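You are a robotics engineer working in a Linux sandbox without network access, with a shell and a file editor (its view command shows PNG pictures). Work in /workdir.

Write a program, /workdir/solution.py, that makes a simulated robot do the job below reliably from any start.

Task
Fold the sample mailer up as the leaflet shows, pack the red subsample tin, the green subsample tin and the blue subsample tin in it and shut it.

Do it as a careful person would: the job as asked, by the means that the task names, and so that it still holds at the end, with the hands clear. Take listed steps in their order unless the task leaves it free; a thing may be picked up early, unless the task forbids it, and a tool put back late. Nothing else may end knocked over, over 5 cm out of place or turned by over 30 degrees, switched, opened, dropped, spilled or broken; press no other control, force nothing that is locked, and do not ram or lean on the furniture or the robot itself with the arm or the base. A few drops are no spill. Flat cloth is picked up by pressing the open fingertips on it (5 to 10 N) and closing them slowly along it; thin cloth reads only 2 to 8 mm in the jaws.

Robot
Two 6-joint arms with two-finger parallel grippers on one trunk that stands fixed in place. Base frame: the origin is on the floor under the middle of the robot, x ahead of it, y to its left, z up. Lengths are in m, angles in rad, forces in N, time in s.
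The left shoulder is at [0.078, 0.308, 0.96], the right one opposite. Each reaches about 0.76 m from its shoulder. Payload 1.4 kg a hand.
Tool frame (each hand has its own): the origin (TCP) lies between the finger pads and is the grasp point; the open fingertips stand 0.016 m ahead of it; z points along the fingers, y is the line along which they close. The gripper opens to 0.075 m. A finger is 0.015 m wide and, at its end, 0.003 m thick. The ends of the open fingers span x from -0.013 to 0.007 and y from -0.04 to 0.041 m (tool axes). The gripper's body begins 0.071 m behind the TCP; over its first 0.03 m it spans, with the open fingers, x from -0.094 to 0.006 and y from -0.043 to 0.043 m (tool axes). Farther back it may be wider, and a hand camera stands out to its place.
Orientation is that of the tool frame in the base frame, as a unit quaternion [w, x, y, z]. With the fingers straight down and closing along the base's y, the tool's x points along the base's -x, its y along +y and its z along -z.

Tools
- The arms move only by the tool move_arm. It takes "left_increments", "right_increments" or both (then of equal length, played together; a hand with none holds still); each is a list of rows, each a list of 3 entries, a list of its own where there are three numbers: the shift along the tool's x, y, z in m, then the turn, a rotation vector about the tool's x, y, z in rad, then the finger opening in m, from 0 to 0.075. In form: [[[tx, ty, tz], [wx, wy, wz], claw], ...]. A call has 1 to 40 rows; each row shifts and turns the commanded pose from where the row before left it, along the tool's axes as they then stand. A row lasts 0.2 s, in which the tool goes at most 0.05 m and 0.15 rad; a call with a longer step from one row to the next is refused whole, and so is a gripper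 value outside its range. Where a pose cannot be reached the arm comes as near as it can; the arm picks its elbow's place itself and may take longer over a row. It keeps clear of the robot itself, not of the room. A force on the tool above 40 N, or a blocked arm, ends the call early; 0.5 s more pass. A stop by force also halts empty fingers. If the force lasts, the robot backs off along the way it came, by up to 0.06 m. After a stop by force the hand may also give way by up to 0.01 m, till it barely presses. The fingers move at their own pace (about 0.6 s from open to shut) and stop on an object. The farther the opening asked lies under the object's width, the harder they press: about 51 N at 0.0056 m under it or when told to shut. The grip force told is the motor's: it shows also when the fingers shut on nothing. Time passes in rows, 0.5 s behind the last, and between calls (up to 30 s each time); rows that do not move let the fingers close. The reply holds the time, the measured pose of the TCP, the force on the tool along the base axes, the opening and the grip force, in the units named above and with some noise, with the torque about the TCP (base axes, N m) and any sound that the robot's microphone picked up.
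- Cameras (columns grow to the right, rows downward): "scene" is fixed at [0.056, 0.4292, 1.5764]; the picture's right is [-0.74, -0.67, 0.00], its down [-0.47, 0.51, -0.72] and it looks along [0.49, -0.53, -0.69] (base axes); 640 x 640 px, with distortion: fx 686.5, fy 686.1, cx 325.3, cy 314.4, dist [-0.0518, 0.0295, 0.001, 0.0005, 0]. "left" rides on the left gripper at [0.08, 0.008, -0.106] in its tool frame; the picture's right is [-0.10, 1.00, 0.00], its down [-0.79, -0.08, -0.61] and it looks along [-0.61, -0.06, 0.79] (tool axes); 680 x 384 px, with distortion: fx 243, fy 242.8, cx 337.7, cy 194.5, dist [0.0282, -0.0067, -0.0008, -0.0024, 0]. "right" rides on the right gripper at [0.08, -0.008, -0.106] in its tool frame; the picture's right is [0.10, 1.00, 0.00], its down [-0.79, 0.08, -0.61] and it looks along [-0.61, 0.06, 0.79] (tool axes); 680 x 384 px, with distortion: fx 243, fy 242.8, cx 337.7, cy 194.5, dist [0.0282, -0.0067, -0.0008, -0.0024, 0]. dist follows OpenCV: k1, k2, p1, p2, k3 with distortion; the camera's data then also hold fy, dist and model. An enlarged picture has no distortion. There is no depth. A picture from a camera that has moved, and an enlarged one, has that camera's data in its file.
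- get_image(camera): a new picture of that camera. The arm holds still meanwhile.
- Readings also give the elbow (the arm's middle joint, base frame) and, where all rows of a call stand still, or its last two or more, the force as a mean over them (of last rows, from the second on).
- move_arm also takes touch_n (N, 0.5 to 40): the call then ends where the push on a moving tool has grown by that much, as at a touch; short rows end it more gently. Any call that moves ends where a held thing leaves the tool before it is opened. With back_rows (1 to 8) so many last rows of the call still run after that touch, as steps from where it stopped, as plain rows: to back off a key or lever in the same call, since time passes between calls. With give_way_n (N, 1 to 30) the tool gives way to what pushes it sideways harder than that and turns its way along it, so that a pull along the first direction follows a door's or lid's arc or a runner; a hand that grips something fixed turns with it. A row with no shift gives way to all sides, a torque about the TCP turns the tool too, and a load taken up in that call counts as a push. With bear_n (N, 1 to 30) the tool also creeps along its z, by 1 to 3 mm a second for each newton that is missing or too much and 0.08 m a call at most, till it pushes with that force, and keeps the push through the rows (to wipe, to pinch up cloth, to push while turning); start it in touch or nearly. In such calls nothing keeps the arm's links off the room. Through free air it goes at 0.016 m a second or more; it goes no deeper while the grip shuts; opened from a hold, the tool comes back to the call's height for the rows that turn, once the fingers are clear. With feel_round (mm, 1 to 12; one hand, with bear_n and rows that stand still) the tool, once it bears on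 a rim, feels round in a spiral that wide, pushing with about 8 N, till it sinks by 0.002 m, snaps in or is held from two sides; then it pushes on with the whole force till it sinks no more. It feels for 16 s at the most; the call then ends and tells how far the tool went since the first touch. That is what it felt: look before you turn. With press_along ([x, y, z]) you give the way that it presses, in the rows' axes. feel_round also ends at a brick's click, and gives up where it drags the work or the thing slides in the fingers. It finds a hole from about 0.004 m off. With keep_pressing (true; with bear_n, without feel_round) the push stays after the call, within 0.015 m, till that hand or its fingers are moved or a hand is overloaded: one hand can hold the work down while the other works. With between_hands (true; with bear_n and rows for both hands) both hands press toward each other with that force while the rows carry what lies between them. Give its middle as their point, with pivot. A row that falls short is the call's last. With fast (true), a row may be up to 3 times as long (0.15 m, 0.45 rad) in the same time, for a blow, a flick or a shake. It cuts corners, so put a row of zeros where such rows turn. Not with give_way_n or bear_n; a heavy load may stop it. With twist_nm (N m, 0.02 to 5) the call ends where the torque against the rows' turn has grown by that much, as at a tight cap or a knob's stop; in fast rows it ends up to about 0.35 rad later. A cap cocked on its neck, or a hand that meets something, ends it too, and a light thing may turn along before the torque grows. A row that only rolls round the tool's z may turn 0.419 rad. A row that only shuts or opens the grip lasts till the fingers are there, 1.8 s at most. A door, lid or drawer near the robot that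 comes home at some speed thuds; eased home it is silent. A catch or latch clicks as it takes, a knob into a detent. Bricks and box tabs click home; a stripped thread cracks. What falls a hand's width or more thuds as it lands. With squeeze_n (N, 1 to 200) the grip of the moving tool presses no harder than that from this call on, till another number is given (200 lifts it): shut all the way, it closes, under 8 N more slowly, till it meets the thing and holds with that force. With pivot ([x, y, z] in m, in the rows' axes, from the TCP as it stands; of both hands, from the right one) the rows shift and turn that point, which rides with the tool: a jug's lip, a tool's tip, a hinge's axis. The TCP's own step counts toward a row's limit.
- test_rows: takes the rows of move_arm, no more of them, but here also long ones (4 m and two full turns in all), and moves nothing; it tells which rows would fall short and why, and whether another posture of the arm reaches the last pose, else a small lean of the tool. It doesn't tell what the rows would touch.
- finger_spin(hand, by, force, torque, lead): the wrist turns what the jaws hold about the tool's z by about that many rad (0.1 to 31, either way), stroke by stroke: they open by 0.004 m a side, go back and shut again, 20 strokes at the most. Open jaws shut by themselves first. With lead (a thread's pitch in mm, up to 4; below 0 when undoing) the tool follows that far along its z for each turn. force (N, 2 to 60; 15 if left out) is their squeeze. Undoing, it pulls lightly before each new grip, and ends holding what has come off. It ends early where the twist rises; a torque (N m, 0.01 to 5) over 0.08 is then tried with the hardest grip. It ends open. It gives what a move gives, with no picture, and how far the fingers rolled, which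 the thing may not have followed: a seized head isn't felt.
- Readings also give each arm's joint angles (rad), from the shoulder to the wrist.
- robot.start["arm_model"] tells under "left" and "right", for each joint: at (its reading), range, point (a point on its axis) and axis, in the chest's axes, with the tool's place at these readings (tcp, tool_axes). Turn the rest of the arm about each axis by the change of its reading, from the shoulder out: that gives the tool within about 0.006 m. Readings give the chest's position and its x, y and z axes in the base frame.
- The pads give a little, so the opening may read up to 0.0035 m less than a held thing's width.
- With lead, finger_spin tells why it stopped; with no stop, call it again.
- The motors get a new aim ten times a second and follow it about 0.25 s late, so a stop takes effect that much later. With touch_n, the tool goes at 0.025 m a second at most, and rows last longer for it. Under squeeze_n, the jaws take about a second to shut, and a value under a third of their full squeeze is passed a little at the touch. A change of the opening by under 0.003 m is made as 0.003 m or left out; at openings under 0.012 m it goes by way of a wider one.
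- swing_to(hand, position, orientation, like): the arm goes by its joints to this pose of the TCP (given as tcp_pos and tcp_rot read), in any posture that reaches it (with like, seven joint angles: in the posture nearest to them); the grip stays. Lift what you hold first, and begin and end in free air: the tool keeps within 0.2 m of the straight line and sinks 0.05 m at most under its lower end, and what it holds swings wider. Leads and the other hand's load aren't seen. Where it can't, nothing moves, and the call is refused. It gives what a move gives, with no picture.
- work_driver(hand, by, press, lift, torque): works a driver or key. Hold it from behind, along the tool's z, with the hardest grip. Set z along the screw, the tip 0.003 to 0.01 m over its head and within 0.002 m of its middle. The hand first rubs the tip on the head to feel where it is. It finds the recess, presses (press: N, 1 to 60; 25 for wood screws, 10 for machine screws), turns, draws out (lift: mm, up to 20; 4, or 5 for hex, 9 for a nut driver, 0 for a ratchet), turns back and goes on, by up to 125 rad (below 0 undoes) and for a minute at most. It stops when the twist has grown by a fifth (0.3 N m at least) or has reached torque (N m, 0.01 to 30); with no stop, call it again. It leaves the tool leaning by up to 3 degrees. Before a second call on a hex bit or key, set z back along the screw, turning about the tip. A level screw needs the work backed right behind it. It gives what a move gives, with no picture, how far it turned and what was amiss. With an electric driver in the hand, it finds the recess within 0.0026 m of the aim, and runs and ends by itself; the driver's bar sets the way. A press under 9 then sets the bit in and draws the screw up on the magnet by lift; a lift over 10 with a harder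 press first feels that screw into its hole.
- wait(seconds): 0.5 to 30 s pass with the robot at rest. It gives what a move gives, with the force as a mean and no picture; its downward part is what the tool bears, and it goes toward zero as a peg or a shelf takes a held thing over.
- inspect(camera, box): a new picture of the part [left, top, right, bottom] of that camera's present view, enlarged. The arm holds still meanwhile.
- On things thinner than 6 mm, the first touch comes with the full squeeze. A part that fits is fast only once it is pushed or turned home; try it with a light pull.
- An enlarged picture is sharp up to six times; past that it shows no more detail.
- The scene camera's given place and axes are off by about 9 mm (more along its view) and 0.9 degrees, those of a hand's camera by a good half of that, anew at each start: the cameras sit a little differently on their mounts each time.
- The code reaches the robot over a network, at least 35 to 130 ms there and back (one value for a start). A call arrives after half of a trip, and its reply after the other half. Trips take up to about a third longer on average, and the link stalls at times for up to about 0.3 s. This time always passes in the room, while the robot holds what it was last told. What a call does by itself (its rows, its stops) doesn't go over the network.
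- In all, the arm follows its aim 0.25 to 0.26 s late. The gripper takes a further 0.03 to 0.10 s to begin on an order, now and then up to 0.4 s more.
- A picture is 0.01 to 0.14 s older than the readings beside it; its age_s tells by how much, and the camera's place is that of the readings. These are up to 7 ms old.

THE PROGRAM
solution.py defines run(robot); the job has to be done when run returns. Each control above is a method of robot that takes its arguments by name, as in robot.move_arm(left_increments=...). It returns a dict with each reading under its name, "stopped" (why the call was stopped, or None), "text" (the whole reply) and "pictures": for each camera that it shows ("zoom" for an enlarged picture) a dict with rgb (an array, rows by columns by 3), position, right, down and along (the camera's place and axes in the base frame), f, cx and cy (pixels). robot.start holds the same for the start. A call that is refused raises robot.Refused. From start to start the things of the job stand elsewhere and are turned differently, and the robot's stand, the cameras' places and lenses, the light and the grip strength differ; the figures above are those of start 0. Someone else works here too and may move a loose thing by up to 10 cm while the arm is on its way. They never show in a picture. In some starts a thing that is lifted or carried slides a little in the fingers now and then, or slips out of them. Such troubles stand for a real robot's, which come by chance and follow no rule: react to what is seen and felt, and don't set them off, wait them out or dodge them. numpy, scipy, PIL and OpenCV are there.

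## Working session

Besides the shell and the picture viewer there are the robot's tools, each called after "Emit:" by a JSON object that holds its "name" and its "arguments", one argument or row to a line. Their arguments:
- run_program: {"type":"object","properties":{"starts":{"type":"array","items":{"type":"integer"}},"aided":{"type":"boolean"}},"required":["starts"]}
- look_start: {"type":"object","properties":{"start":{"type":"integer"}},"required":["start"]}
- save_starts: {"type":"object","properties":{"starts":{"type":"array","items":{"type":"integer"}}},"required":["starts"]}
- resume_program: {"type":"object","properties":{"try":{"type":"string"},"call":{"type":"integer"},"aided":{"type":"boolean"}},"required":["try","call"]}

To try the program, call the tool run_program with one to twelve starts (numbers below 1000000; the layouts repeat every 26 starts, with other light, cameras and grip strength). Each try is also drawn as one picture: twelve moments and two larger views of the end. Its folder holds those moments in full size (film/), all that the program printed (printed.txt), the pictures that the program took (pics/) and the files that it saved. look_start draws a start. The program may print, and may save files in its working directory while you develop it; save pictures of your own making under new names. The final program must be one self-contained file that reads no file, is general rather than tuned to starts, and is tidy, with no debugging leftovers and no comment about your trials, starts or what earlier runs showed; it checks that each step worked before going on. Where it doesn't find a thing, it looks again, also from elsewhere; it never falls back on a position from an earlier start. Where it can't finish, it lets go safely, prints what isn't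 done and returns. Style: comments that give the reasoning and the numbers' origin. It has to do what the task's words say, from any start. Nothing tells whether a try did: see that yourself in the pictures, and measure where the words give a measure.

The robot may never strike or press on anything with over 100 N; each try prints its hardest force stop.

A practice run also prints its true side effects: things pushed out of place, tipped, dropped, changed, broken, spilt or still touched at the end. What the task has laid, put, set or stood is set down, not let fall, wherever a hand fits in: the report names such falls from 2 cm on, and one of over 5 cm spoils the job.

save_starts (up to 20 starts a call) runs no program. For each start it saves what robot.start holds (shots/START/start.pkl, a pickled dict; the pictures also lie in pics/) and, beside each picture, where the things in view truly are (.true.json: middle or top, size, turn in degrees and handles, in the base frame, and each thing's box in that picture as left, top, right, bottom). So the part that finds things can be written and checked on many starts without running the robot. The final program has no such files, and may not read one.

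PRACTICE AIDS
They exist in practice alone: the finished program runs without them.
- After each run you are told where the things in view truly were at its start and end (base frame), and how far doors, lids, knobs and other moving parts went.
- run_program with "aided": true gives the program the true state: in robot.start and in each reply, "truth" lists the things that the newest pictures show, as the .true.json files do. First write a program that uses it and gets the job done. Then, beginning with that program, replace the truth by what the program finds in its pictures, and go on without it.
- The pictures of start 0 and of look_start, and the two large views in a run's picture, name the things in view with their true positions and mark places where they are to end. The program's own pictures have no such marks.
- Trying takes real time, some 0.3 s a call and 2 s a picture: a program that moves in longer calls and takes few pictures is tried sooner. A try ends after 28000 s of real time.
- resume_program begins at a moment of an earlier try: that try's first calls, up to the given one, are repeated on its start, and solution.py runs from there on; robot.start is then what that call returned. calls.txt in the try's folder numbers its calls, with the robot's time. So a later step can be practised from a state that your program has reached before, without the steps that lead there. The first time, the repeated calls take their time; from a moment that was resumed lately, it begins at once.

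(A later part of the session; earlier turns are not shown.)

```bash
cd /workdir && cat e.py && cat prims.py
```

```text
def run(robot):
    x=resume(robot,'043','b')
    front_sweep(x); x.save('c'); wing_sweep(x); x.save('d')
    if MOCK: x.ang.update(bw=82,fw=86)
    hold_wall(x,'left')
    ears(x,'right'); x.save('e')
    if MOCK: x.ang.update(rfe=90,rbe=90,riw=13)
    raise_side(x,'right'); x.save('f')
def pry(x,jobs,end=22,squeeze=12,down=18,start=-2.3,gap=67):
    g=x.g; m=x.model()
    def Q(lean,F=0,z=2.8,gap=gap,wc=gap+8):
        o={}
        for hand,(heel,way,spin) in jobs.items():
            way=m.axes@np.array([*way,0.0]); base=m.hand(spin); f=np.sign(base[:,1]@way)
            R=rot(np.cross(way,UP),lean)@base
            o[hand]=Aim(m.at(*heel,z+2.5*max(0,math.sin(math.radians(lean))))+f*gap/2000*R[:,1],R,wc/1000,-F*UP)
        return o
    def seq(*qs): return {h:[q[h] for q in qs] for h in jobs}
    G=gap+8; late=down if end<25 else 11
    g.travel(Q(start,0,50,G)); g.move(Q(start,0,12,G)); g.settle(*jobs)
    g.move(seq(Q(start,0,2.8,G),Q(start,down,2.8,G)),step=0.005)
    g.move(Q(start,down,wc=0),hold=5,squeeze_n=squeeze)
    g.move(seq(Q(20,down,wc=0,gap=gap-4),Q(end,late,wc=0,gap=gap-4)),swing=0.05); x.look('crack',''.join(h[0] for h in jobs))
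    g.move(Q(end,late,gap=gap-4),hold=3,squeeze_n=200); g.move(seq(Q(end,0,3,G),Q(end/2,0,30,G),Q(0,0,60,G))); x.look('re','',update=True)
def hold(x,hand,u,v,lu,lv,F=20,w=0,spin=None,above=50):
    side=x.g.arms[hand].side
    H=lambda z,F=0:x.T(u,v,z,90*side if spin is None else spin,lu,lv,w,(0,-0.006*lv*F,-F),low=True)
    x.g.travel({hand:H(above)}); x.g.move({hand:H(10)}); x.g.settle(hand); x.g.move({hand:[H(2.8),H(2.8,F)]},step=0.005)
    return H
def fork(m,ax,depth,force,u=65,opening=0.04):
    tip=m.on('front',u,-109.3,-1.4)+depth/1000*ax[:,2]
    tip[2]=max(tip[2],TABLE+0.002)
    return Aim(tip+ax[:,1]*np.sign(ax[:,1]@m.axes[:,1])*opening/2,ax,opening,force)
def tilted(m,th):
    a=m.folded({'back':th}); R=rot(m.axes[:,0],-th); p=m.at(0,51.5,1.4)
    a.frames={'base':(R@m.axes,p+R@(m.at(0,0,1.4)-p))}; return a
def lift_base(x):
    T=x.T; g=x.g; m=x.model(); ax=m.hand(90,8,-25); V=m.axes[:,1]; f0=m.angles['front']
    def Lf(th,k=1,f=None,depth=16):
        a=tilted(m.folded({'front':f0 if f is None else f}),th); e=a.on('front',65,-109.3); r=unit(m.at(65,51.5,0)-e)
        return fork(a,ax,min(depth,((e[2]-TABLE)*1000-2)/0.9),k*(np.interp(th,(25,60),(2.5,0.8))*r+np.interp(th,(10,30),(2.2,1.2))*np.cross(m.axes[:,0],r)))
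    p=Lf(0,0); back=p.but(tip=p.tip-0.012*V)
    x.move(R=back.but(tip=back.tip+0.05*UP))
    H=hold(x,'left',-45,85,-22,0,w=30)
    x.move(R=back.but(tip=back.tip+0.006*UP)); g.settle('right'); x.move(R=[back,p,p.but(push=2.5*V)],step=0.004)
    x.move(R=[Lf(0,1,f0+4),Lf(0,1,15),Lf(0,1,22)],step=0.006)
    x.move(R=[Lf(t,1,22) for t in (3,10,20,30,40,50,60,72)],step=0.01); x.look('lift'); chk('72',tilted(m,70),H(2.8),Lf(70))
    e=Lf(30,0)
    x.move(R=[Lf(72,0,20),Lf(50,0,15),e,e.but(tip=e.tip-0.025*V),e.but(tip=e.tip-0.025*V+0.05*UP),T(260,-20,170,60,30,0)],step=0.02)
    x.move(L=[H(2.8),H(10),T(-45,50,70,-90,-22,0)],step=0.01); x.look('free',update=True)
def wing_sweep(x,top=150):
    T=x.T; g=x.g
    H=lambda z,F=0:T(-30,0,z,-90,-18,-7,0,(0,0,-F),low=True)
    a=g.arms['left'].aim.but(push=np.zeros(3)); x.move(L=[a,a.but(tip=a.tip+0.008*UP),H(10)],step=0.01); g.settle('left'); x.move(L=[H(2.8),H(2.8,22)],step=0.005)
    x.look('held',update=True)
    if MOCK: x.ang.update(bw=30,fw=86)
    m=x.model(); U=m.axes[:,0]; V=m.axes[:,1]
    def W(th,sw,p,opening=0,M=0.17,down=None,u=94,r=126):
        a=m.folded({'back':th,'right wing':p}); fr=a.frame('back')[0]; t=math.radians(th)
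        F=fr@[0,0,M/r*1000] if down is None else -down*UP-V*(M/r*1000+down*math.cos(t))/math.sin(t)
        q=Aim(a.on('right wing',u,51.5+r),rot(U,th-90)@rot(UP,-p)@m.hand(90,90-sw),opening,F); chk(th,a,H(2.8) if th<90 else None,q); return q
    th=m.angles['back']; w0=W(th,-5,28,0.046,0); n=m.frame('back')[0][:,2]; w1=w0.but(tip=w0.tip-0.013*n); out=w1.but(tip=w1.tip+U*0.05)
    x.travel(R=out.but(tip=out.tip+UP*0.06)); x.move(R=out); g.settle('right'); x.move(R=w1,step=0.01)
    x.move(R=[w0.but(opening=0.02)]); x.move(R=w0.but(opening=0),squeeze_n=10,hold=4)
    for t,sw,p in ((42,3,26),(54,10,22),(66,20,15),(78,32,5),(89,35,-5)):
        g.follow('right',[W(t,sw,p)],step=0.012,most=2)
    x.move(R=W(89,35,-3),squeeze_n=200,hold=3,leaning=True); x.move(R=W(89,35,-3,down=10),leaning=True); x.look('89')
    x.move(L=[H(2.8),H(10),T(-40,-10,70,-90,-18,-10),T(-200,-60,90,-90,-18,-10)],step=0.03); x.look('free')
    x.move(R=[W(t,35,np.interp(t,(89,110,150),(-3,-6,-22)),down=d,M=M) for t,d,M in ((98,9,0.18),(108,6.5,0.19),(120,4.5,0.19),(132,3.5,0.2))],step=0.008,leaning=True); x.look('132')
    g.follow('right',[W(t,35,np.interp(t,(89,110,150),(-3,-6,-22)),down=d,M=M) for t,d,M in ((141,4,0.3),(top,5,0.42))],step=0.008,most=3,within=0.004); x.look('top')
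    x.move(R=[W(t,35,np.interp(t,(89,110,150),(-3,-6,-22)),down=d,M=M) for t,d,M in ((135,2.5,0.14),(120,3,0.1),(100,4,0.04),(86,4,0),(86,0,0))],step=0.015)
    e=W(86,35,0,0.04,0); x.move(R=e,hold=2); e=e.but(tip=e.tip-0.04*e.axes[:,2]); x.move(R=[e,e.but(tip=e.tip+m.axes@[0.06,-0.03,0])]); x.look('rest',update=True)
def front_sweep(x,top=152):
    g=x.g; T=x.T
    H=hold(x,'left',-52,31,-28,0,w=40,F=25,above=60); x.look('held',update=True)
    m=x.model(); ax=m.hand(90,28,-25); V=m.axes[:,1]
    def Fk(th,k=1,depth=15):
        a=m.folded({'front':th}); fr=a.frame('front')[0]
        return fork(a,ax,min(depth,(58*math.sin(math.radians(th))-3)/0.8),k*(fr@[0,2.0,2.5]),u=60)
    def arc(th,F):
        a=m.folded({'front':th}); fr=a.frame('front')[0]
        return Aim(a.on('front',60,-51.5-48,-1.4)+ax[:,1]*np.sign(ax[:,1]@V)*0.02,ax,0.04,fr@[0,0,F])
    th=m.angles['front']; p=Fk(th,0); back=p.but(tip=p.tip-0.012*V)
    x.travel(R=back.but(tip=back.tip+0.09*UP))
    x.move(R=back.but(tip=back.tip+0.006*UP)); g.settle('right'); x.move(R=[back,p,p.but(push=2*V)],step=0.004)
    x.move(R=[Fk(t) for t in (th+5,25,35,50)],step=0.006)
    for t,F in ((65,3.2),(78,3.2),(90,3.2),(105,3.2),(120,3.5),(135,4.5),(top-6,8),(top,11),(top,11)):
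        chk(t,m.folded({'front':t}),H(2.8),arc(t,4)); g.follow('right',[arc(t,F)],step=0.01,most=3 if t<130 else 5)
    x.look('top')
    e=arc(70,0); x.move(R=[arc(t,0) for t in (130,110,90,70)]+[e.but(tip=e.tip+0.04*UP)],step=0.015); x.look('rest',update=True)
    return H
def ears(x,hand,H=None,top=125):
    g=x.g; s=g.arms[hand].side; other=HANDS[s<0]; m=x.model(); U=m.axes[:,0]*s
    for wall,sv in (('front',-1),('back',1)):
        name=f'{hand} {wall} ear'
        def E(t,F,gap=0):
            a=m.folded({name:t}); k=(10,25,40,55)
            spin,lu,lv=(75,45,-10) if sv<0 else [np.interp(t,k,c) for c in ((0,15,30,45),(52,52,46,38),(-25,-25,-35,-35))]
            ax=m.hand(s*spin,s*lu,lv)
            p=touching(a,name,s*127,sv*(51.5+25),ax,F); p=p.but(tip=p.tip-gap*a.frame(name)[0][:,2])
            chk(f'{name} {t}',a,**{hand[0].upper():p,other[0].upper():g.arms[other].aim}); return p
        t0=m.angles[name]; p=E(t0,0,0.01); out=p.but(tip=p.tip+0.035*U)
        x.g.travel({hand:out.but(tip=out.tip+0.01*UP)}); g.move({hand:[out,p]})
        g.follow(hand,[E(t,2) for t in (15,40,65,90,110,top)],step=0.01,most=3); x.look(name,hand[0])
        e=E(70,0); g.move({hand:[E(100,0),e,e.but(tip=e.tip+0.04*U),e.but(tip=e.tip+0.08*U+0.05*UP)]}); x.look('rest',hand[0],update=True)
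        if MOCK: x.ang[hand[0]+wall[0]+'e']=70
        m=x.model()
def unhold(x,hand,up=70):
    a=x.g.arms[hand].aim; a=a.but(push=np.zeros(3)); x.g.move({hand:[a,a.but(tip=a.tip+0.008*UP),a.but(tip=a.tip+up/1000*UP)]},step=0.02)
def jaw(m,s,point,lean,opening,finger,push=(0,0,0),lv=0):
    ax=m.hand(0,s*lean,lv); out=ax[:,1]*np.sign(ax[:,1]@m.axes[:,0]*s)
    return Aim(point-finger*out*opening/2,ax,opening,push)
def raise_side(x,hand,V=-18,LV=-22):
    g=x.g; s=g.arms[hand].side; other=HANDS[s<0]; m=x.model(); U=m.axes[:,0]*s; I=hand+' inner'
    def S(o,t,i): return m.folded({hand+' outer':o,hand+' top':t,I:i})
    def Fk(o,i,k=1,lean=48):
        a=S(o,0,i); e=a.on(I,s*213.7,V,-1.4); d=min(0.02,(e[2]-TABLE-0.002)/math.cos(math.radians(lean)))
        return jaw(m,s,e+d*m.hand(0,s*lean)[:,2],lean,0.04,1,k*a.frame(I)[0]@[-s*1.0,0,1.2])
    def arc(o,t,i,F,lean=48):
        a=S(o,t,i); p=jaw(m,s,a.on(I,s*192,V,-1.4),lean,0.04,1,a.frame(I)[0]@[0,0,F],np.interp(o,(30,80),(0,LV)))
        chk(f'{o} {t} {i}',a,**{hand[0].upper():p,other[0].upper():g.arms[other].aim}); return p
    i0=m.angles[I]+m.angles[hand+' top']; p=Fk(0,i0,0); out=p.but(tip=p.tip+0.022*U)
    g.travel({hand:out.but(tip=out.tip+0.04*UP)}); g.move({hand:out.but(tip=out.tip+0.005*UP)}); g.settle(hand); g.move({hand:[out,p]},step=0.006)
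    g.move({hand:[Fk(3,i0+10),Fk(12,i0+15),arc(25,3,28,1.4)]},step=0.008); x.look('25',hand[0])
    g.follow(hand,[arc(o,3,28,1.5) for o in (45,65,80,92)],step=0.012,most=2); x.look('92',hand[0])
    for t,i,lean in ((8,45,45),(15,60,40),(18,80,35)):
        g.follow(hand,[arc(94,t,i,3.2,lean)],step=0.01,most=3); x.look(f'{t+i}',hand[0])
    e=arc(25,5,40,0); g.move({hand:[arc(90,15,60,0,40),arc(80,8,45,0),arc(50,5,40,0),e]}); x.look('rest',hand[0],update=True)
def roll_side(x,hand,V=-16,LV=-24):
    g=x.g; s=g.arms[hand].side; other=HANDS[s<0]; m=x.model(); U=m.axes[:,0]*s; I=hand+' inner'; O=hand+' outer'
    def S(o,t,i): return m.folded({O:o,hand+' top':t,I:i})
    def G(o,t,i,F,zb=40,r=36,gap=0,lean=None,opening=None):
        a=S(o,t,i); A=a.on(I,s*(158+r),V,-1.4-gap); B=a.on(O,s*(93.2+zb),V,-1.4); d=B-A
        p=jaw(m,s,A,math.degrees(math.atan2(-d[2],d@U)) if lean is None else lean,opening or np.linalg.norm(d),-1,a.frame(I)[0]@[0,0,F])
        chk(f'{o} {t} {i}',a,**{hand[0].upper():p,other[0].upper():g.arms[other].aim}); return p
    def A(o,t,i,Fn,Fd,lean,opening=0.062,r=45,gap=0):
        a=S(o,t,i); p=jaw(m,s,a.on(I,s*(158+r),V,-1.4-gap),lean,opening,-1,a.frame(I)[0]@[0,0,Fn]-Fd*UP,LV)
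        chk(f'{o} {t} {i}',a,**{hand[0].upper():p,other[0].upper():g.arms[other].aim}); return p
    def look(tag): x.look(tag,hand[0]); x.near('',hand,f=0,size=200,quiet=True)
    o,t,i=[m.angles[hand+k] for k in (' outer',' top',' inner')]
    p=A(o,t,i,0,0,40,gap=10)
    g.move({hand:[p.but(tip=p.tip+0.02*U),p]},squeeze_n=200)
    g.follow(hand,[A(65,10,62,1.5,0,38),A(82,14,75,1,1.5,30)],step=0.012,most=2)
    g.follow(hand,[A(88,16,95,0,3,20)],step=0.01,most=2); look('111')
    g.follow(hand,[A(88,25,102,0,4,14)],step=0.006,most=4,within=0.004); look('127')
    g.follow(hand,[A(88,40,102,0,4,10)],step=0.006,most=5,within=0.004); look('142')
    x.save('g')
    p=A(88,40,102,0,4,10); q=p.but(tip=m.at(s*76,V,20),axes=m.hand(0,s*5,LV),opening=0.04)
    g.move({hand:q},step=0.006,leaning=True); look('40')
    c=Aim(m.at(s*90,V,22),m.hand(0,0,LV),0.0,-3*UP); g.move({hand:c},step=0.006,squeeze_n=12,hold=4); look('shut')
    g.move({hand:c.but(push=-10*UP-2*U)},hold=2,squeeze_n=25); look('push')
    x.save('h')
def hold_wall(x,hand,F=18):
    g=x.g; s=g.arms[hand].side; m=x.model()
    def H(z,w,F=0,v=-51.5): return Aim(m.at(s*58,v,z),m.hand(s*90,s*22),w,-F*UP)
    v=-51.5-45*math.cos(math.radians(m.angles['front']))
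    g.travel({hand:H(110,0.04,v=v)}); g.move({hand:[H(70,0.04,v=v),H(36,0.04,v=v)]}); g.settle(hand)
    g.move({hand:H(36,0)},hold=4,squeeze_n=200); g.move({hand:H(36,0,F)}); x.look('pinch',hand[0],update=True)
```

```bash
cd /workdir && cat src/a_arm.py src/c_mailer.py
```

```text
import math

import cv2
import numpy as np
from scipy.spatial.transform import Rotation

HANDS = ("left", "right")
TABLE = 0.740                        # height of the table top (m)
TIP = 0.016                          # the fingertips stand this far ahead of the TCP (m)
DOWN = np.diag([-1.0, 1.0, -1.0])    # fingers straight down, closing along the base's y
UP = np.array([0.0, 0.0, 1.0])


class Trouble(Exception):
    """A step cannot be done, or did not work."""


class OutOfReach(Trouble):
    """A pose lies beyond the arm's joints. Nothing has moved."""


def turn(vector):
    """Rotation matrix of a rotation vector (rad)."""
    return cv2.Rodrigues(np.asarray(vector, float))[0]


def rot(axis, degrees):
    """Rotation matrix about 'x', 'y', 'z' or a unit vector."""
    axis = np.eye(3)["xyz".index(axis)] if isinstance(axis, str) else np.asarray(axis, float)
    return turn(axis * math.radians(degrees))


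def rotvec(matrix):
    return Rotation.from_matrix(matrix).as_rotvec()


def skew(vector):
    """The matrix that takes the cross product with this vector from the left."""
    x, y, z = vector
    return np.array([[0, -z, y], [z, 0, -x], [-y, x, 0]])


def unit(vector):
    return vector / np.linalg.norm(vector, axis=-1, keepdims=True)


def wrap(degrees):
    return (degrees + 180) % 360 - 180


# ---------------------------------------------------------------- the arms

# Measured on this type of arm, per joint from the shoulder out.
PLAY = np.array([7.3, 24.0, 18.9, 21.0, 17.0, 16.0]) * 1e-3     # friction leaves a joint this far short (rad)
SAG = np.array([-0.9, 4.4, 0.9, 2.5, -1.3, -2.2]) * 1e-3        # its steady offset from the command (rad)
GAIN = np.array([80.0, 80.0, 80.0, 10.0, 10.0, 10.0])           # motor stiffness (N m / rad)
FLEX = np.radians([0.06, 0.051, 0.073, 0.41, 0.44, 0.4])        # give behind the encoder (rad / N m)
BACKLASH = np.radians([-0.157, -0.112, -0.029, -0.038, -0.093, -0.046])

# What differs anew each time, with its spread: six joint zeros, the camera's
# shift and turn on its mount, and the shift and turn of the arm's foot.
CAL_SPREAD = np.r_[0.02, 0.02, 0.02, 0.07, 0.03, 0.04, [0.008] * 3, [0.008] * 3,
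                   0.015, 0.006, 0.006, 0.006, 0.015, 0.002]


class Aim:
    """Where a hand is to be: the point between its fingertips, its axes, its
    opening, and the force that it is to put on what it touches."""

    def __init__(self, tip, axes, opening, push=(0, 0, 0)):
        self.tip, self.axes, self.opening = np.array(tip, float), axes, opening
        self.push = np.array(push, float)

    def but(self, **changes):
        return Aim(**{**vars(self), **changes})

    def toward(self, other, share):
        return Aim(self.tip + share * (other.tip - self.tip),
                   self.axes @ turn(share * rotvec(self.axes.T @ other.axes)),
                   self.opening + share * (other.opening - self.opening),
                   self.push + share * (other.push - self.push))


class Arm:
    """One arm: its kinematics as read, and the corrections that give its true pose."""

    JOINTS = [0, 1, 3, 4, 5, 6]     # the third entry of the readings is a fixed dummy

    def __init__(self, start, hand):
        self.hand = hand
        self.side = 1 if hand == "right" else -1
        model = start["arm_model"][hand]
        chest, origin = np.array(start["chest axes"], float).T, np.array(start["chest position"])
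        self.zero = np.array(model["at"])[self.JOINTS]
        self.low, self.high = np.array(model["range"])[self.JOINTS].T
        self.points = np.array(model["point"])[self.JOINTS] @ chest.T + origin
        self.joint_axes = unit(np.array(model["axis"])[self.JOINTS] @ chest.T)
        self.tcp0 = chest @ model["tcp"] + origin
        self.axes0 = Rotation.from_matrix(chest @ np.array(model["tool_axes"]).T).as_matrix()
        self.foot = self.points[0]
        self.cal = np.zeros(18)
        self.lead = np.zeros(6)     # side of its play on which each joint lies, -1 to 1
        self.load = np.zeros(6)     # joint torques that the intended push takes
        self.extra = np.zeros(6)    # further torques, learnt from how far the hand lags
        self.read(start)
        self.rest_here(self.width)

    def chain(self, q):
        """TCP, tool axes, Jacobian and joint points of the ideal arm."""
        R, shift = np.eye(3), np.zeros(3)
        axes, points = np.empty((6, 3)), np.empty((6, 3))
        for i in range(6):
            axes[i], points[i] = R @ self.joint_axes[i], R @ self.points[i] + shift
            R = R @ turn(self.joint_axes[i] * (q[i] - self.zero[i]))
            shift = points[i] - R @ self.points[i]
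        tcp = R @ self.tcp0 + shift
        return tcp, R @ self.axes0, np.vstack([np.cross(axes, tcp - points).T, axes.T]), points

    def solve(self, tcp, axes, q):
        """Joint angles of the ideal arm for a pose, starting from q, and the miss (m)."""
        q = np.array(q, float)
        for _ in range(30):
            at, now, jacobian, _ = self.chain(q)
            error = np.r_[tcp - at, 0.2 * rotvec(axes @ now.T)]
            if np.linalg.norm(error) < 1e-5:
                break
            jacobian[3:] *= 0.2
            step = np.linalg.solve(jacobian.T @ jacobian + 1e-5 * np.eye(6), jacobian.T @ error)
            q = np.clip(q + step * min(1, 0.4 / np.abs(step).max()), self.low - 0.1, self.high + 0.1)
        return q, np.linalg.norm(error)

    def bend(self, q):
        """True minus read joint angles: zeros, backlash, and flex under weight and push."""
        tcp, axes, jacobian, points = self.chain(q)
        centres = np.array([points[1], points[1:3].mean(0), points[2:4].mean(0), points[4], points[5],
                            tcp + axes @ [-0.035, 0, -0.09]])
        mass = np.array([0, 1.2, 1.0, 0.4, 0.4, 0.7])       # rough link masses (kg)
        moment = np.cumsum((mass[:, None] * centres)[::-1], 0)[::-1] - np.cumsum(mass[::-1])[::-1, None] * points
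        weight = (np.cross(moment, -9.81 * UP) * jacobian[3:].T).sum(1)
        return self.cal[:6] + BACKLASH * self.lead + FLEX * (weight - self.load)

    def place(self, q_true):
        """True fingertip point and tool axes for true joint angles."""
        tcp, axes, _, _ = self.chain(q_true)
        tilt = turn(self.cal[15:])
        return tilt @ (tcp + TIP * axes[:, 2] - self.foot) + self.foot + self.cal[12:15], tilt @ axes

    def posture(self, aim, q, margin=0.04):
        """Read joint angles that truly bring the hand to an aim."""
        back = turn(-self.cal[15:])
        axes = back @ aim.axes
        tcp = back @ (aim.tip - self.foot - self.cal[12:15]) + self.foot - TIP * axes[:, 2]
        q, miss = self.solve(tcp, axes, q + self.cal[:6])
        q -= self.bend(q)
        # Near a straight elbow the motors read their own friction as a force stop.
        if miss > 0.001 or q[2] < 0.45 or (q < self.low + margin).any() or (q > self.high - margin).any():
            raise OutOfReach(f"the {self.hand} hand cannot reach {np.round(aim.tip, 3)}")
        return q

    def reaches(self, aims, margin=0.06):
        q = self.q
        try:
            for aim in aims:
                q = self.posture(aim, q, margin)
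        except OutOfReach:
            return False
        return True

    def read(self, reply):
        w, x, y, z = reply[self.hand + "_tcp_rot"]
        self.read_pose = np.array(reply[self.hand + "_tcp_pos"]), Rotation.from_quat([x, y, z, w]).as_matrix()
        self.q_read = self.solve(*self.read_pose, np.array(reply[self.hand + "_joint angles"])[self.JOINTS])[0]
        self.width = reply[self.hand + "_gripper_width"]
        self.grip = reply[self.hand + "_gripper_force"]
        self.force = np.array(reply[self.hand + "_ft_force"])
        self.tip, self.axes = self.place(self.q_read + self.bend(self.q_read))

    def rest_here(self, opening):
        """Take the present pose as command and aim, as the robot does after a stop."""
        self.command, self.q = self.read_pose, self.q_read.copy()
        self.aim = Aim(self.tip, self.axes, opening)

    def command_for(self, aim):
        """The pose to command so that the soft joints come to rest at the aim.

        Each joint is led by its play in the direction in which it moves, and
        by the deflection that the wanted push takes.
        """
        q = self.posture(aim, self.q)
        _, axes, jacobian, points = self.chain(q)
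        self.lead = np.clip(self.lead + (q - self.q) * 8 / PLAY, -1, 1)
        self.load = jacobian.T @ np.r_[aim.push, np.cross(TIP * axes[:, 2], aim.push)] + self.extra
        self.q, self.aim = q, aim
        self.play = PLAY.copy()     # the shoulder's friction grows with the reach
        self.play[1] += 0.058 * (np.linalg.norm((points[5] - points[1])[:2]) - 0.35)
        return self.chain(q + self.lead * self.play - SAG + self.load / GAIN)[:2]

    def effort(self, torques):
        """The force at the fingertips that joint torques stand for (N)."""
        return np.linalg.lstsq(self.chain(self.q)[2].T, torques, rcond=1e-3)[0][:3]

    def learn(self, most):
        """Lean on harder by what the hand lags, up to a force of most newtons."""
        self.extra = self.extra + 0.8 * GAIN * (self.q - self.q_read)
        self.extra *= min(1, most / max(np.linalg.norm(self.effort(self.extra)), 1e-6))

    def nudge(self):
        """A command that takes the joints that stuck short of the aim the rest of the way."""
        error = self.q - self.q_read
        way = np.sign(error)
        centre = self.q - SAG + self.load / GAIN
        now = self.solve(*self.command, self.q)[0]
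        held = way * (now - centre + error)
        new = np.where(np.abs(error) > np.r_[1, 1, 1, 3, 3, 5] * 1e-3,
                       centre + way * np.maximum(0.9 * self.play, held), now)
        self.lead = np.clip((new - centre) / self.play, -1, 1)
        return self.chain(new)[:2]


class Rig:
    """Moves both arms through aims given in true coordinates."""

    def __init__(self, robot):
        self.robot = robot
        self.arms = {hand: Arm(robot.start, hand) for hand in HANDS}

    def send(self, poses, **options):
        """Play commanded poses (per hand a list of TCP, axes, opening). Returns why it stopped, or None."""
        rows, ends = {hand: [] for hand in poses}, {hand: [] for hand in poses}
        now = {hand: self.arms[hand].command for hand in poses}
        for step in zip(*poses.values()):
            step = dict(zip(poses, step))
            spin = {hand: rotvec(now[hand][1].T @ step[hand][1]) for hand in poses}
            parts = max(math.ceil(max(np.linalg.norm(step[hand][0] - now[hand][0]) / 0.049,
                                      np.linalg.norm(spin[hand]) / 0.148, 1)) for hand in poses)
            for hand, (tcp, _, opening) in step.items():
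                shift = (tcp - now[hand][0]) / parts
                for _ in range(parts):
                    at, axes = now[hand]
                    rows[hand].append([(axes.T @ shift).tolist(), (spin[hand] / parts).tolist(),
                                       float(np.clip(opening, 0, 0.075))])
                    now[hand] = at + shift, axes @ turn(spin[hand] / parts)
                    ends[hand].append(now[hand])
        for first in range(0, len(next(iter(rows.values()))), 40):
            reply = self.robot.move_arm(**{hand + "_increments": rows[hand][first:first + 40] for hand in rows},
                                        **options)
            for hand in rows:
                self.arms[hand].command = ends[hand][first:first + 40][-1]
            for arm in self.arms.values():
                arm.read(reply)
            for key in reply:
                if "sound" in key or "heard" in key:
                    log("SOUND", key, reply[key])
                if "out of reach" in key:
                    raise Trouble(key + str(reply[key]))
            if reply["stopped"]:
                log("STOPPED", reply["stopped"])
                for hand in rows:
                    self.arms[hand].rest_here(self.arms[hand].aim.opening)
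                return reply["stopped"]
        return None

    def move(self, paths, step=0.03, swing=0.12, hold=0, leaning=False, **options):
        """Go through each hand's aims in straight lines, the hands in step."""
        paths = {hand: path if isinstance(path, list) else [path] for hand, path in paths.items()}
        before = {hand: dict(vars(self.arms[hand])) for hand in paths}
        poses = {hand: [] for hand in paths}
        try:
            for i in range(max(map(len, paths.values()))):
                legs = {hand: (self.arms[hand].aim, path[min(i, len(path) - 1)]) for hand, path in paths.items()}
                count = max(math.ceil(max(np.linalg.norm(b.tip - a.tip) / step,
                                          np.linalg.norm(rotvec(a.axes.T @ b.axes)) / swing,
                                          np.linalg.norm(b.push - a.push) / 2.5, 1) - 1e-6) for a, b in legs.values())
                for hand, (a, b) in legs.items():
                    for k in range(1, count + 1):
                        aim = a.toward(b, k / count)
                        if not leaning:
                            self.arms[hand].extra = before[hand]["extra"] * (1 - k / count) * (i == 0)
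                        poses[hand].append(self.arms[hand].command_for(aim) + (aim.opening,))
        except OutOfReach:
            for hand in paths:
                vars(self.arms[hand]).update(before[hand])
            raise
        return self.send({hand: path + path[-1:] * hold for hand, path in poses.items()}, **options)

    def follow(self, hand, path, most=6.0, within=0.006, watch=None, **options):
        """Keep a hand to a path against an uncertain load: sideways it gives 8 mm for each newton."""
        arm = self.arms[hand]
        for aim in path:
            for _ in range(3):
                stop = self.move({hand: aim}, leaning=True, **options)
                if stop:
                    return stop
                miss = np.linalg.norm(arm.tip - aim.tip)
                arm.learn(most)
                if miss < within:
                    break
            if watch:
                watch(aim)
        return None

    def travel(self, goals, hold=0):
        """Go to far aims through free air, joint by joint, which never runs into a joint's end."""
        paths = {}
        ends = {hand: self.arms[hand].posture(goal, self.arms[hand].q) for hand, goal in goals.items()}
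        count = max(math.ceil(np.abs((ends[hand] - self.arms[hand].q) / [0.1, 0.1, 0.12, 0.13, 0.12, 0.12]).max())
                    for hand in goals)
        for hand, goal in goals.items():
            arm = self.arms[hand]
            between = [arm.q + (ends[hand] - arm.q) * k / count for k in range(1, count)]
            paths[hand] = [Aim(*arm.place(q + arm.bend(q)), goal.opening) for q in between] + [goal]
        return self.move(paths, step=0.1, swing=0.3, hold=hold)

    def settle(self, *hands):
        """Take up what friction has left of the way to the aim, to about a millimetre."""
        for _ in range(2):
            arms = [self.arms[hand] for hand in hands]
            poses = {arm.hand: [arm.nudge() + (arm.aim.opening,)] for arm in arms
                     if np.linalg.norm(arm.tip - arm.aim.tip) > 0.001}
            if poses:
                self.send(poses)


# ---------------------------------------------------------------- the mailer

def mirrored(half):
    return half + [(-u, v) for u, v in reversed(half)]


EAR = [(90, 54.5), (132.5, 54.5), (136.7, 58.5), (136.7, 91.5), (112.5, 105.7), (90, 107.3)]

# The blank as measured flat (mm): u runs along the front wall, v toward the lid.
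# Each panel: its parent, the way it extends from its crease, the crease's place that way, its outline.
PANELS = {
    "base": (None, (0, 0), 0, mirrored([(93.2, -51.5), (93.2, 51.5)])),
    "front": ("base", (0, -1), 51.5, mirrored([(90, -109.3), (90, -51.5)])),
    "back": ("base", (0, 1), 51.5, mirrored([(90, 51.5), (90, 109.4)])),
    "lid": ("back", (0, 1), 109.4, mirrored([(81.7, 109.4), (81.7, 209.2)])),
    "tuck": ("lid", (0, 1), 209.2, mirrored([(76.7, 209.2), (76.7, 238), (73.8, 249), (65.7, 257), (55, 260)])),
}
for _hand, _side in (("right", 1), ("left", -1)):
    for _name, _parent, _crease, _outline in (
            ("front ear", "front", 90, [(u, -v) for u, v in reversed(EAR)]),
            ("back ear", "back", 90, EAR),
            ("outer", "base", 93.2, [(93.2, -51.5), (101, -52.7), (151.3, -52.7), (151.3, 52.7), (101, 52.7), (93.2, 51.5)]),
            ("top", f"{_hand} outer", 151.3, [(151.3, -48.5), (158, -48.3), (158, 48.3), (151.3, 48.5)]),
            ("inner", f"{_hand} top", 158, [(158, -48.3), (213.7, -46), (213.7, 46), (158, 48.3)]),
            ("wing", "lid", 81.7, [(81.7, 111.5), (92, 114), (106.4, 123.6), (115.4, 132.1), (130.2, 154.2),
                                   (130.2, 185.7), (81.7, 202)])):
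        PANELS[f"{_hand} {_name}"] = (_parent, (_side, 0), _crease, [(_side * u, v) for u, v in _outline[::_side]])


def within(outline, points, margin=0.0):
    """Which points (mm) lie in a convex, anticlockwise outline, at least margin from its edge."""
    corners = np.array(outline, float)
    along = unit(np.roll(corners, -1, 0) - corners)
    offset = points[..., None, :2] - corners
    return (along[:, 0] * offset[..., 1] - along[:, 1] * offset[..., 0]).min(-1) > margin


class Mailer:
    """The mailer's pose on the table and the angle of each crease (degrees, 0 is flat)."""

    def __init__(self, centre, yaw, angles=()):
        self.centre, self.yaw = np.array(centre, float), yaw
        self.angles = {**dict.fromkeys(PANELS, 0.0), **dict(angles)}
        self.axes = rot("z", yaw)
        self.frames = {}

    def folded(self, angles):
        return Mailer(self.centre, self.yaw, {**self.angles, **angles})

    def at(self, u, v, z):
        """A point given in mm from the middle of the base, z from the table."""
        return self.centre + self.axes @ [u, v, z] / 1000

    def frame(self, name):
        """Axes and origin that take a panel's flat coordinates to where it now is."""
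        if name not in self.frames:
            parent, way, crease, _ = PANELS[name]
            if parent is None:
                self.frames[name] = self.axes, self.centre + UP * CARD / 2
            else:
                axes, origin = self.frame(parent)
                way = np.array([*way, 0.0])
                fold = rot(np.cross(way, UP), self.angles[name])
                self.frames[name] = axes @ fold, origin + axes @ (way - fold @ way) * crease / 1000
        return self.frames[name]

    def on(self, name, u, v, z=0.0):
        """A point of a panel; z (mm) counts from the card's middle toward the box's inside."""
        axes, origin = self.frame(name)
        return origin + axes @ [u, v, z] / 1000

    def flat(self, name, points):
        """Points in a panel's flat coordinates (mm)."""
        axes, origin = self.frame(name)
        return (points - origin) @ axes * 1000

    def hand(self, spin=0, lean_u=0, lean_v=0):
        """Tool axes. Unspun, the camera is toward the front wall and the jaws close along u;
        spun by 90 it is toward +u. The hand's body then leans toward +u and toward +v."""
        return self.axes @ rot("x", -lean_v) @ rot("y", lean_u) @ rot("z", spin + 90) @ DOWN


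def finger_edges(opening=0.0, length=50):
    """Points on the outer edges of both fingers, from the point between the tips, in tool axes (m)."""
    back = np.arange(0, length + 1, 1.0)
    thick = np.interp(back, (0, 20, 40, 55), (2.5, 7, 12.5, 22)) + opening * 500
    wide = np.interp(back, (0, 40, 60), (-6, -40, -94))
    return np.concatenate([np.c_[x + 0 * back, side * thick, -back] for x in (6, wide) for side in (1, -1)]) / 1000


def touching(mailer, name, u, v, axes, force=0.0, drag=(0, 0), also=()):
    """The aim at which shut fingers, their tip behind (u, v), just bear on a panel's outer face."""
    frame = mailer.frame(name)[0]
    tip = mailer.on(name, u, v)
    points = mailer.flat(name, tip + finger_edges() @ axes.T)
    over = np.any([within(PANELS[panel][3], points) for panel in (name, *also)], 0)
    return Aim(tip - frame[:, 2] * (points[over, 2].max() / 1000 + CARD / 2), axes, 0.0, frame @ [*drag, force])
```

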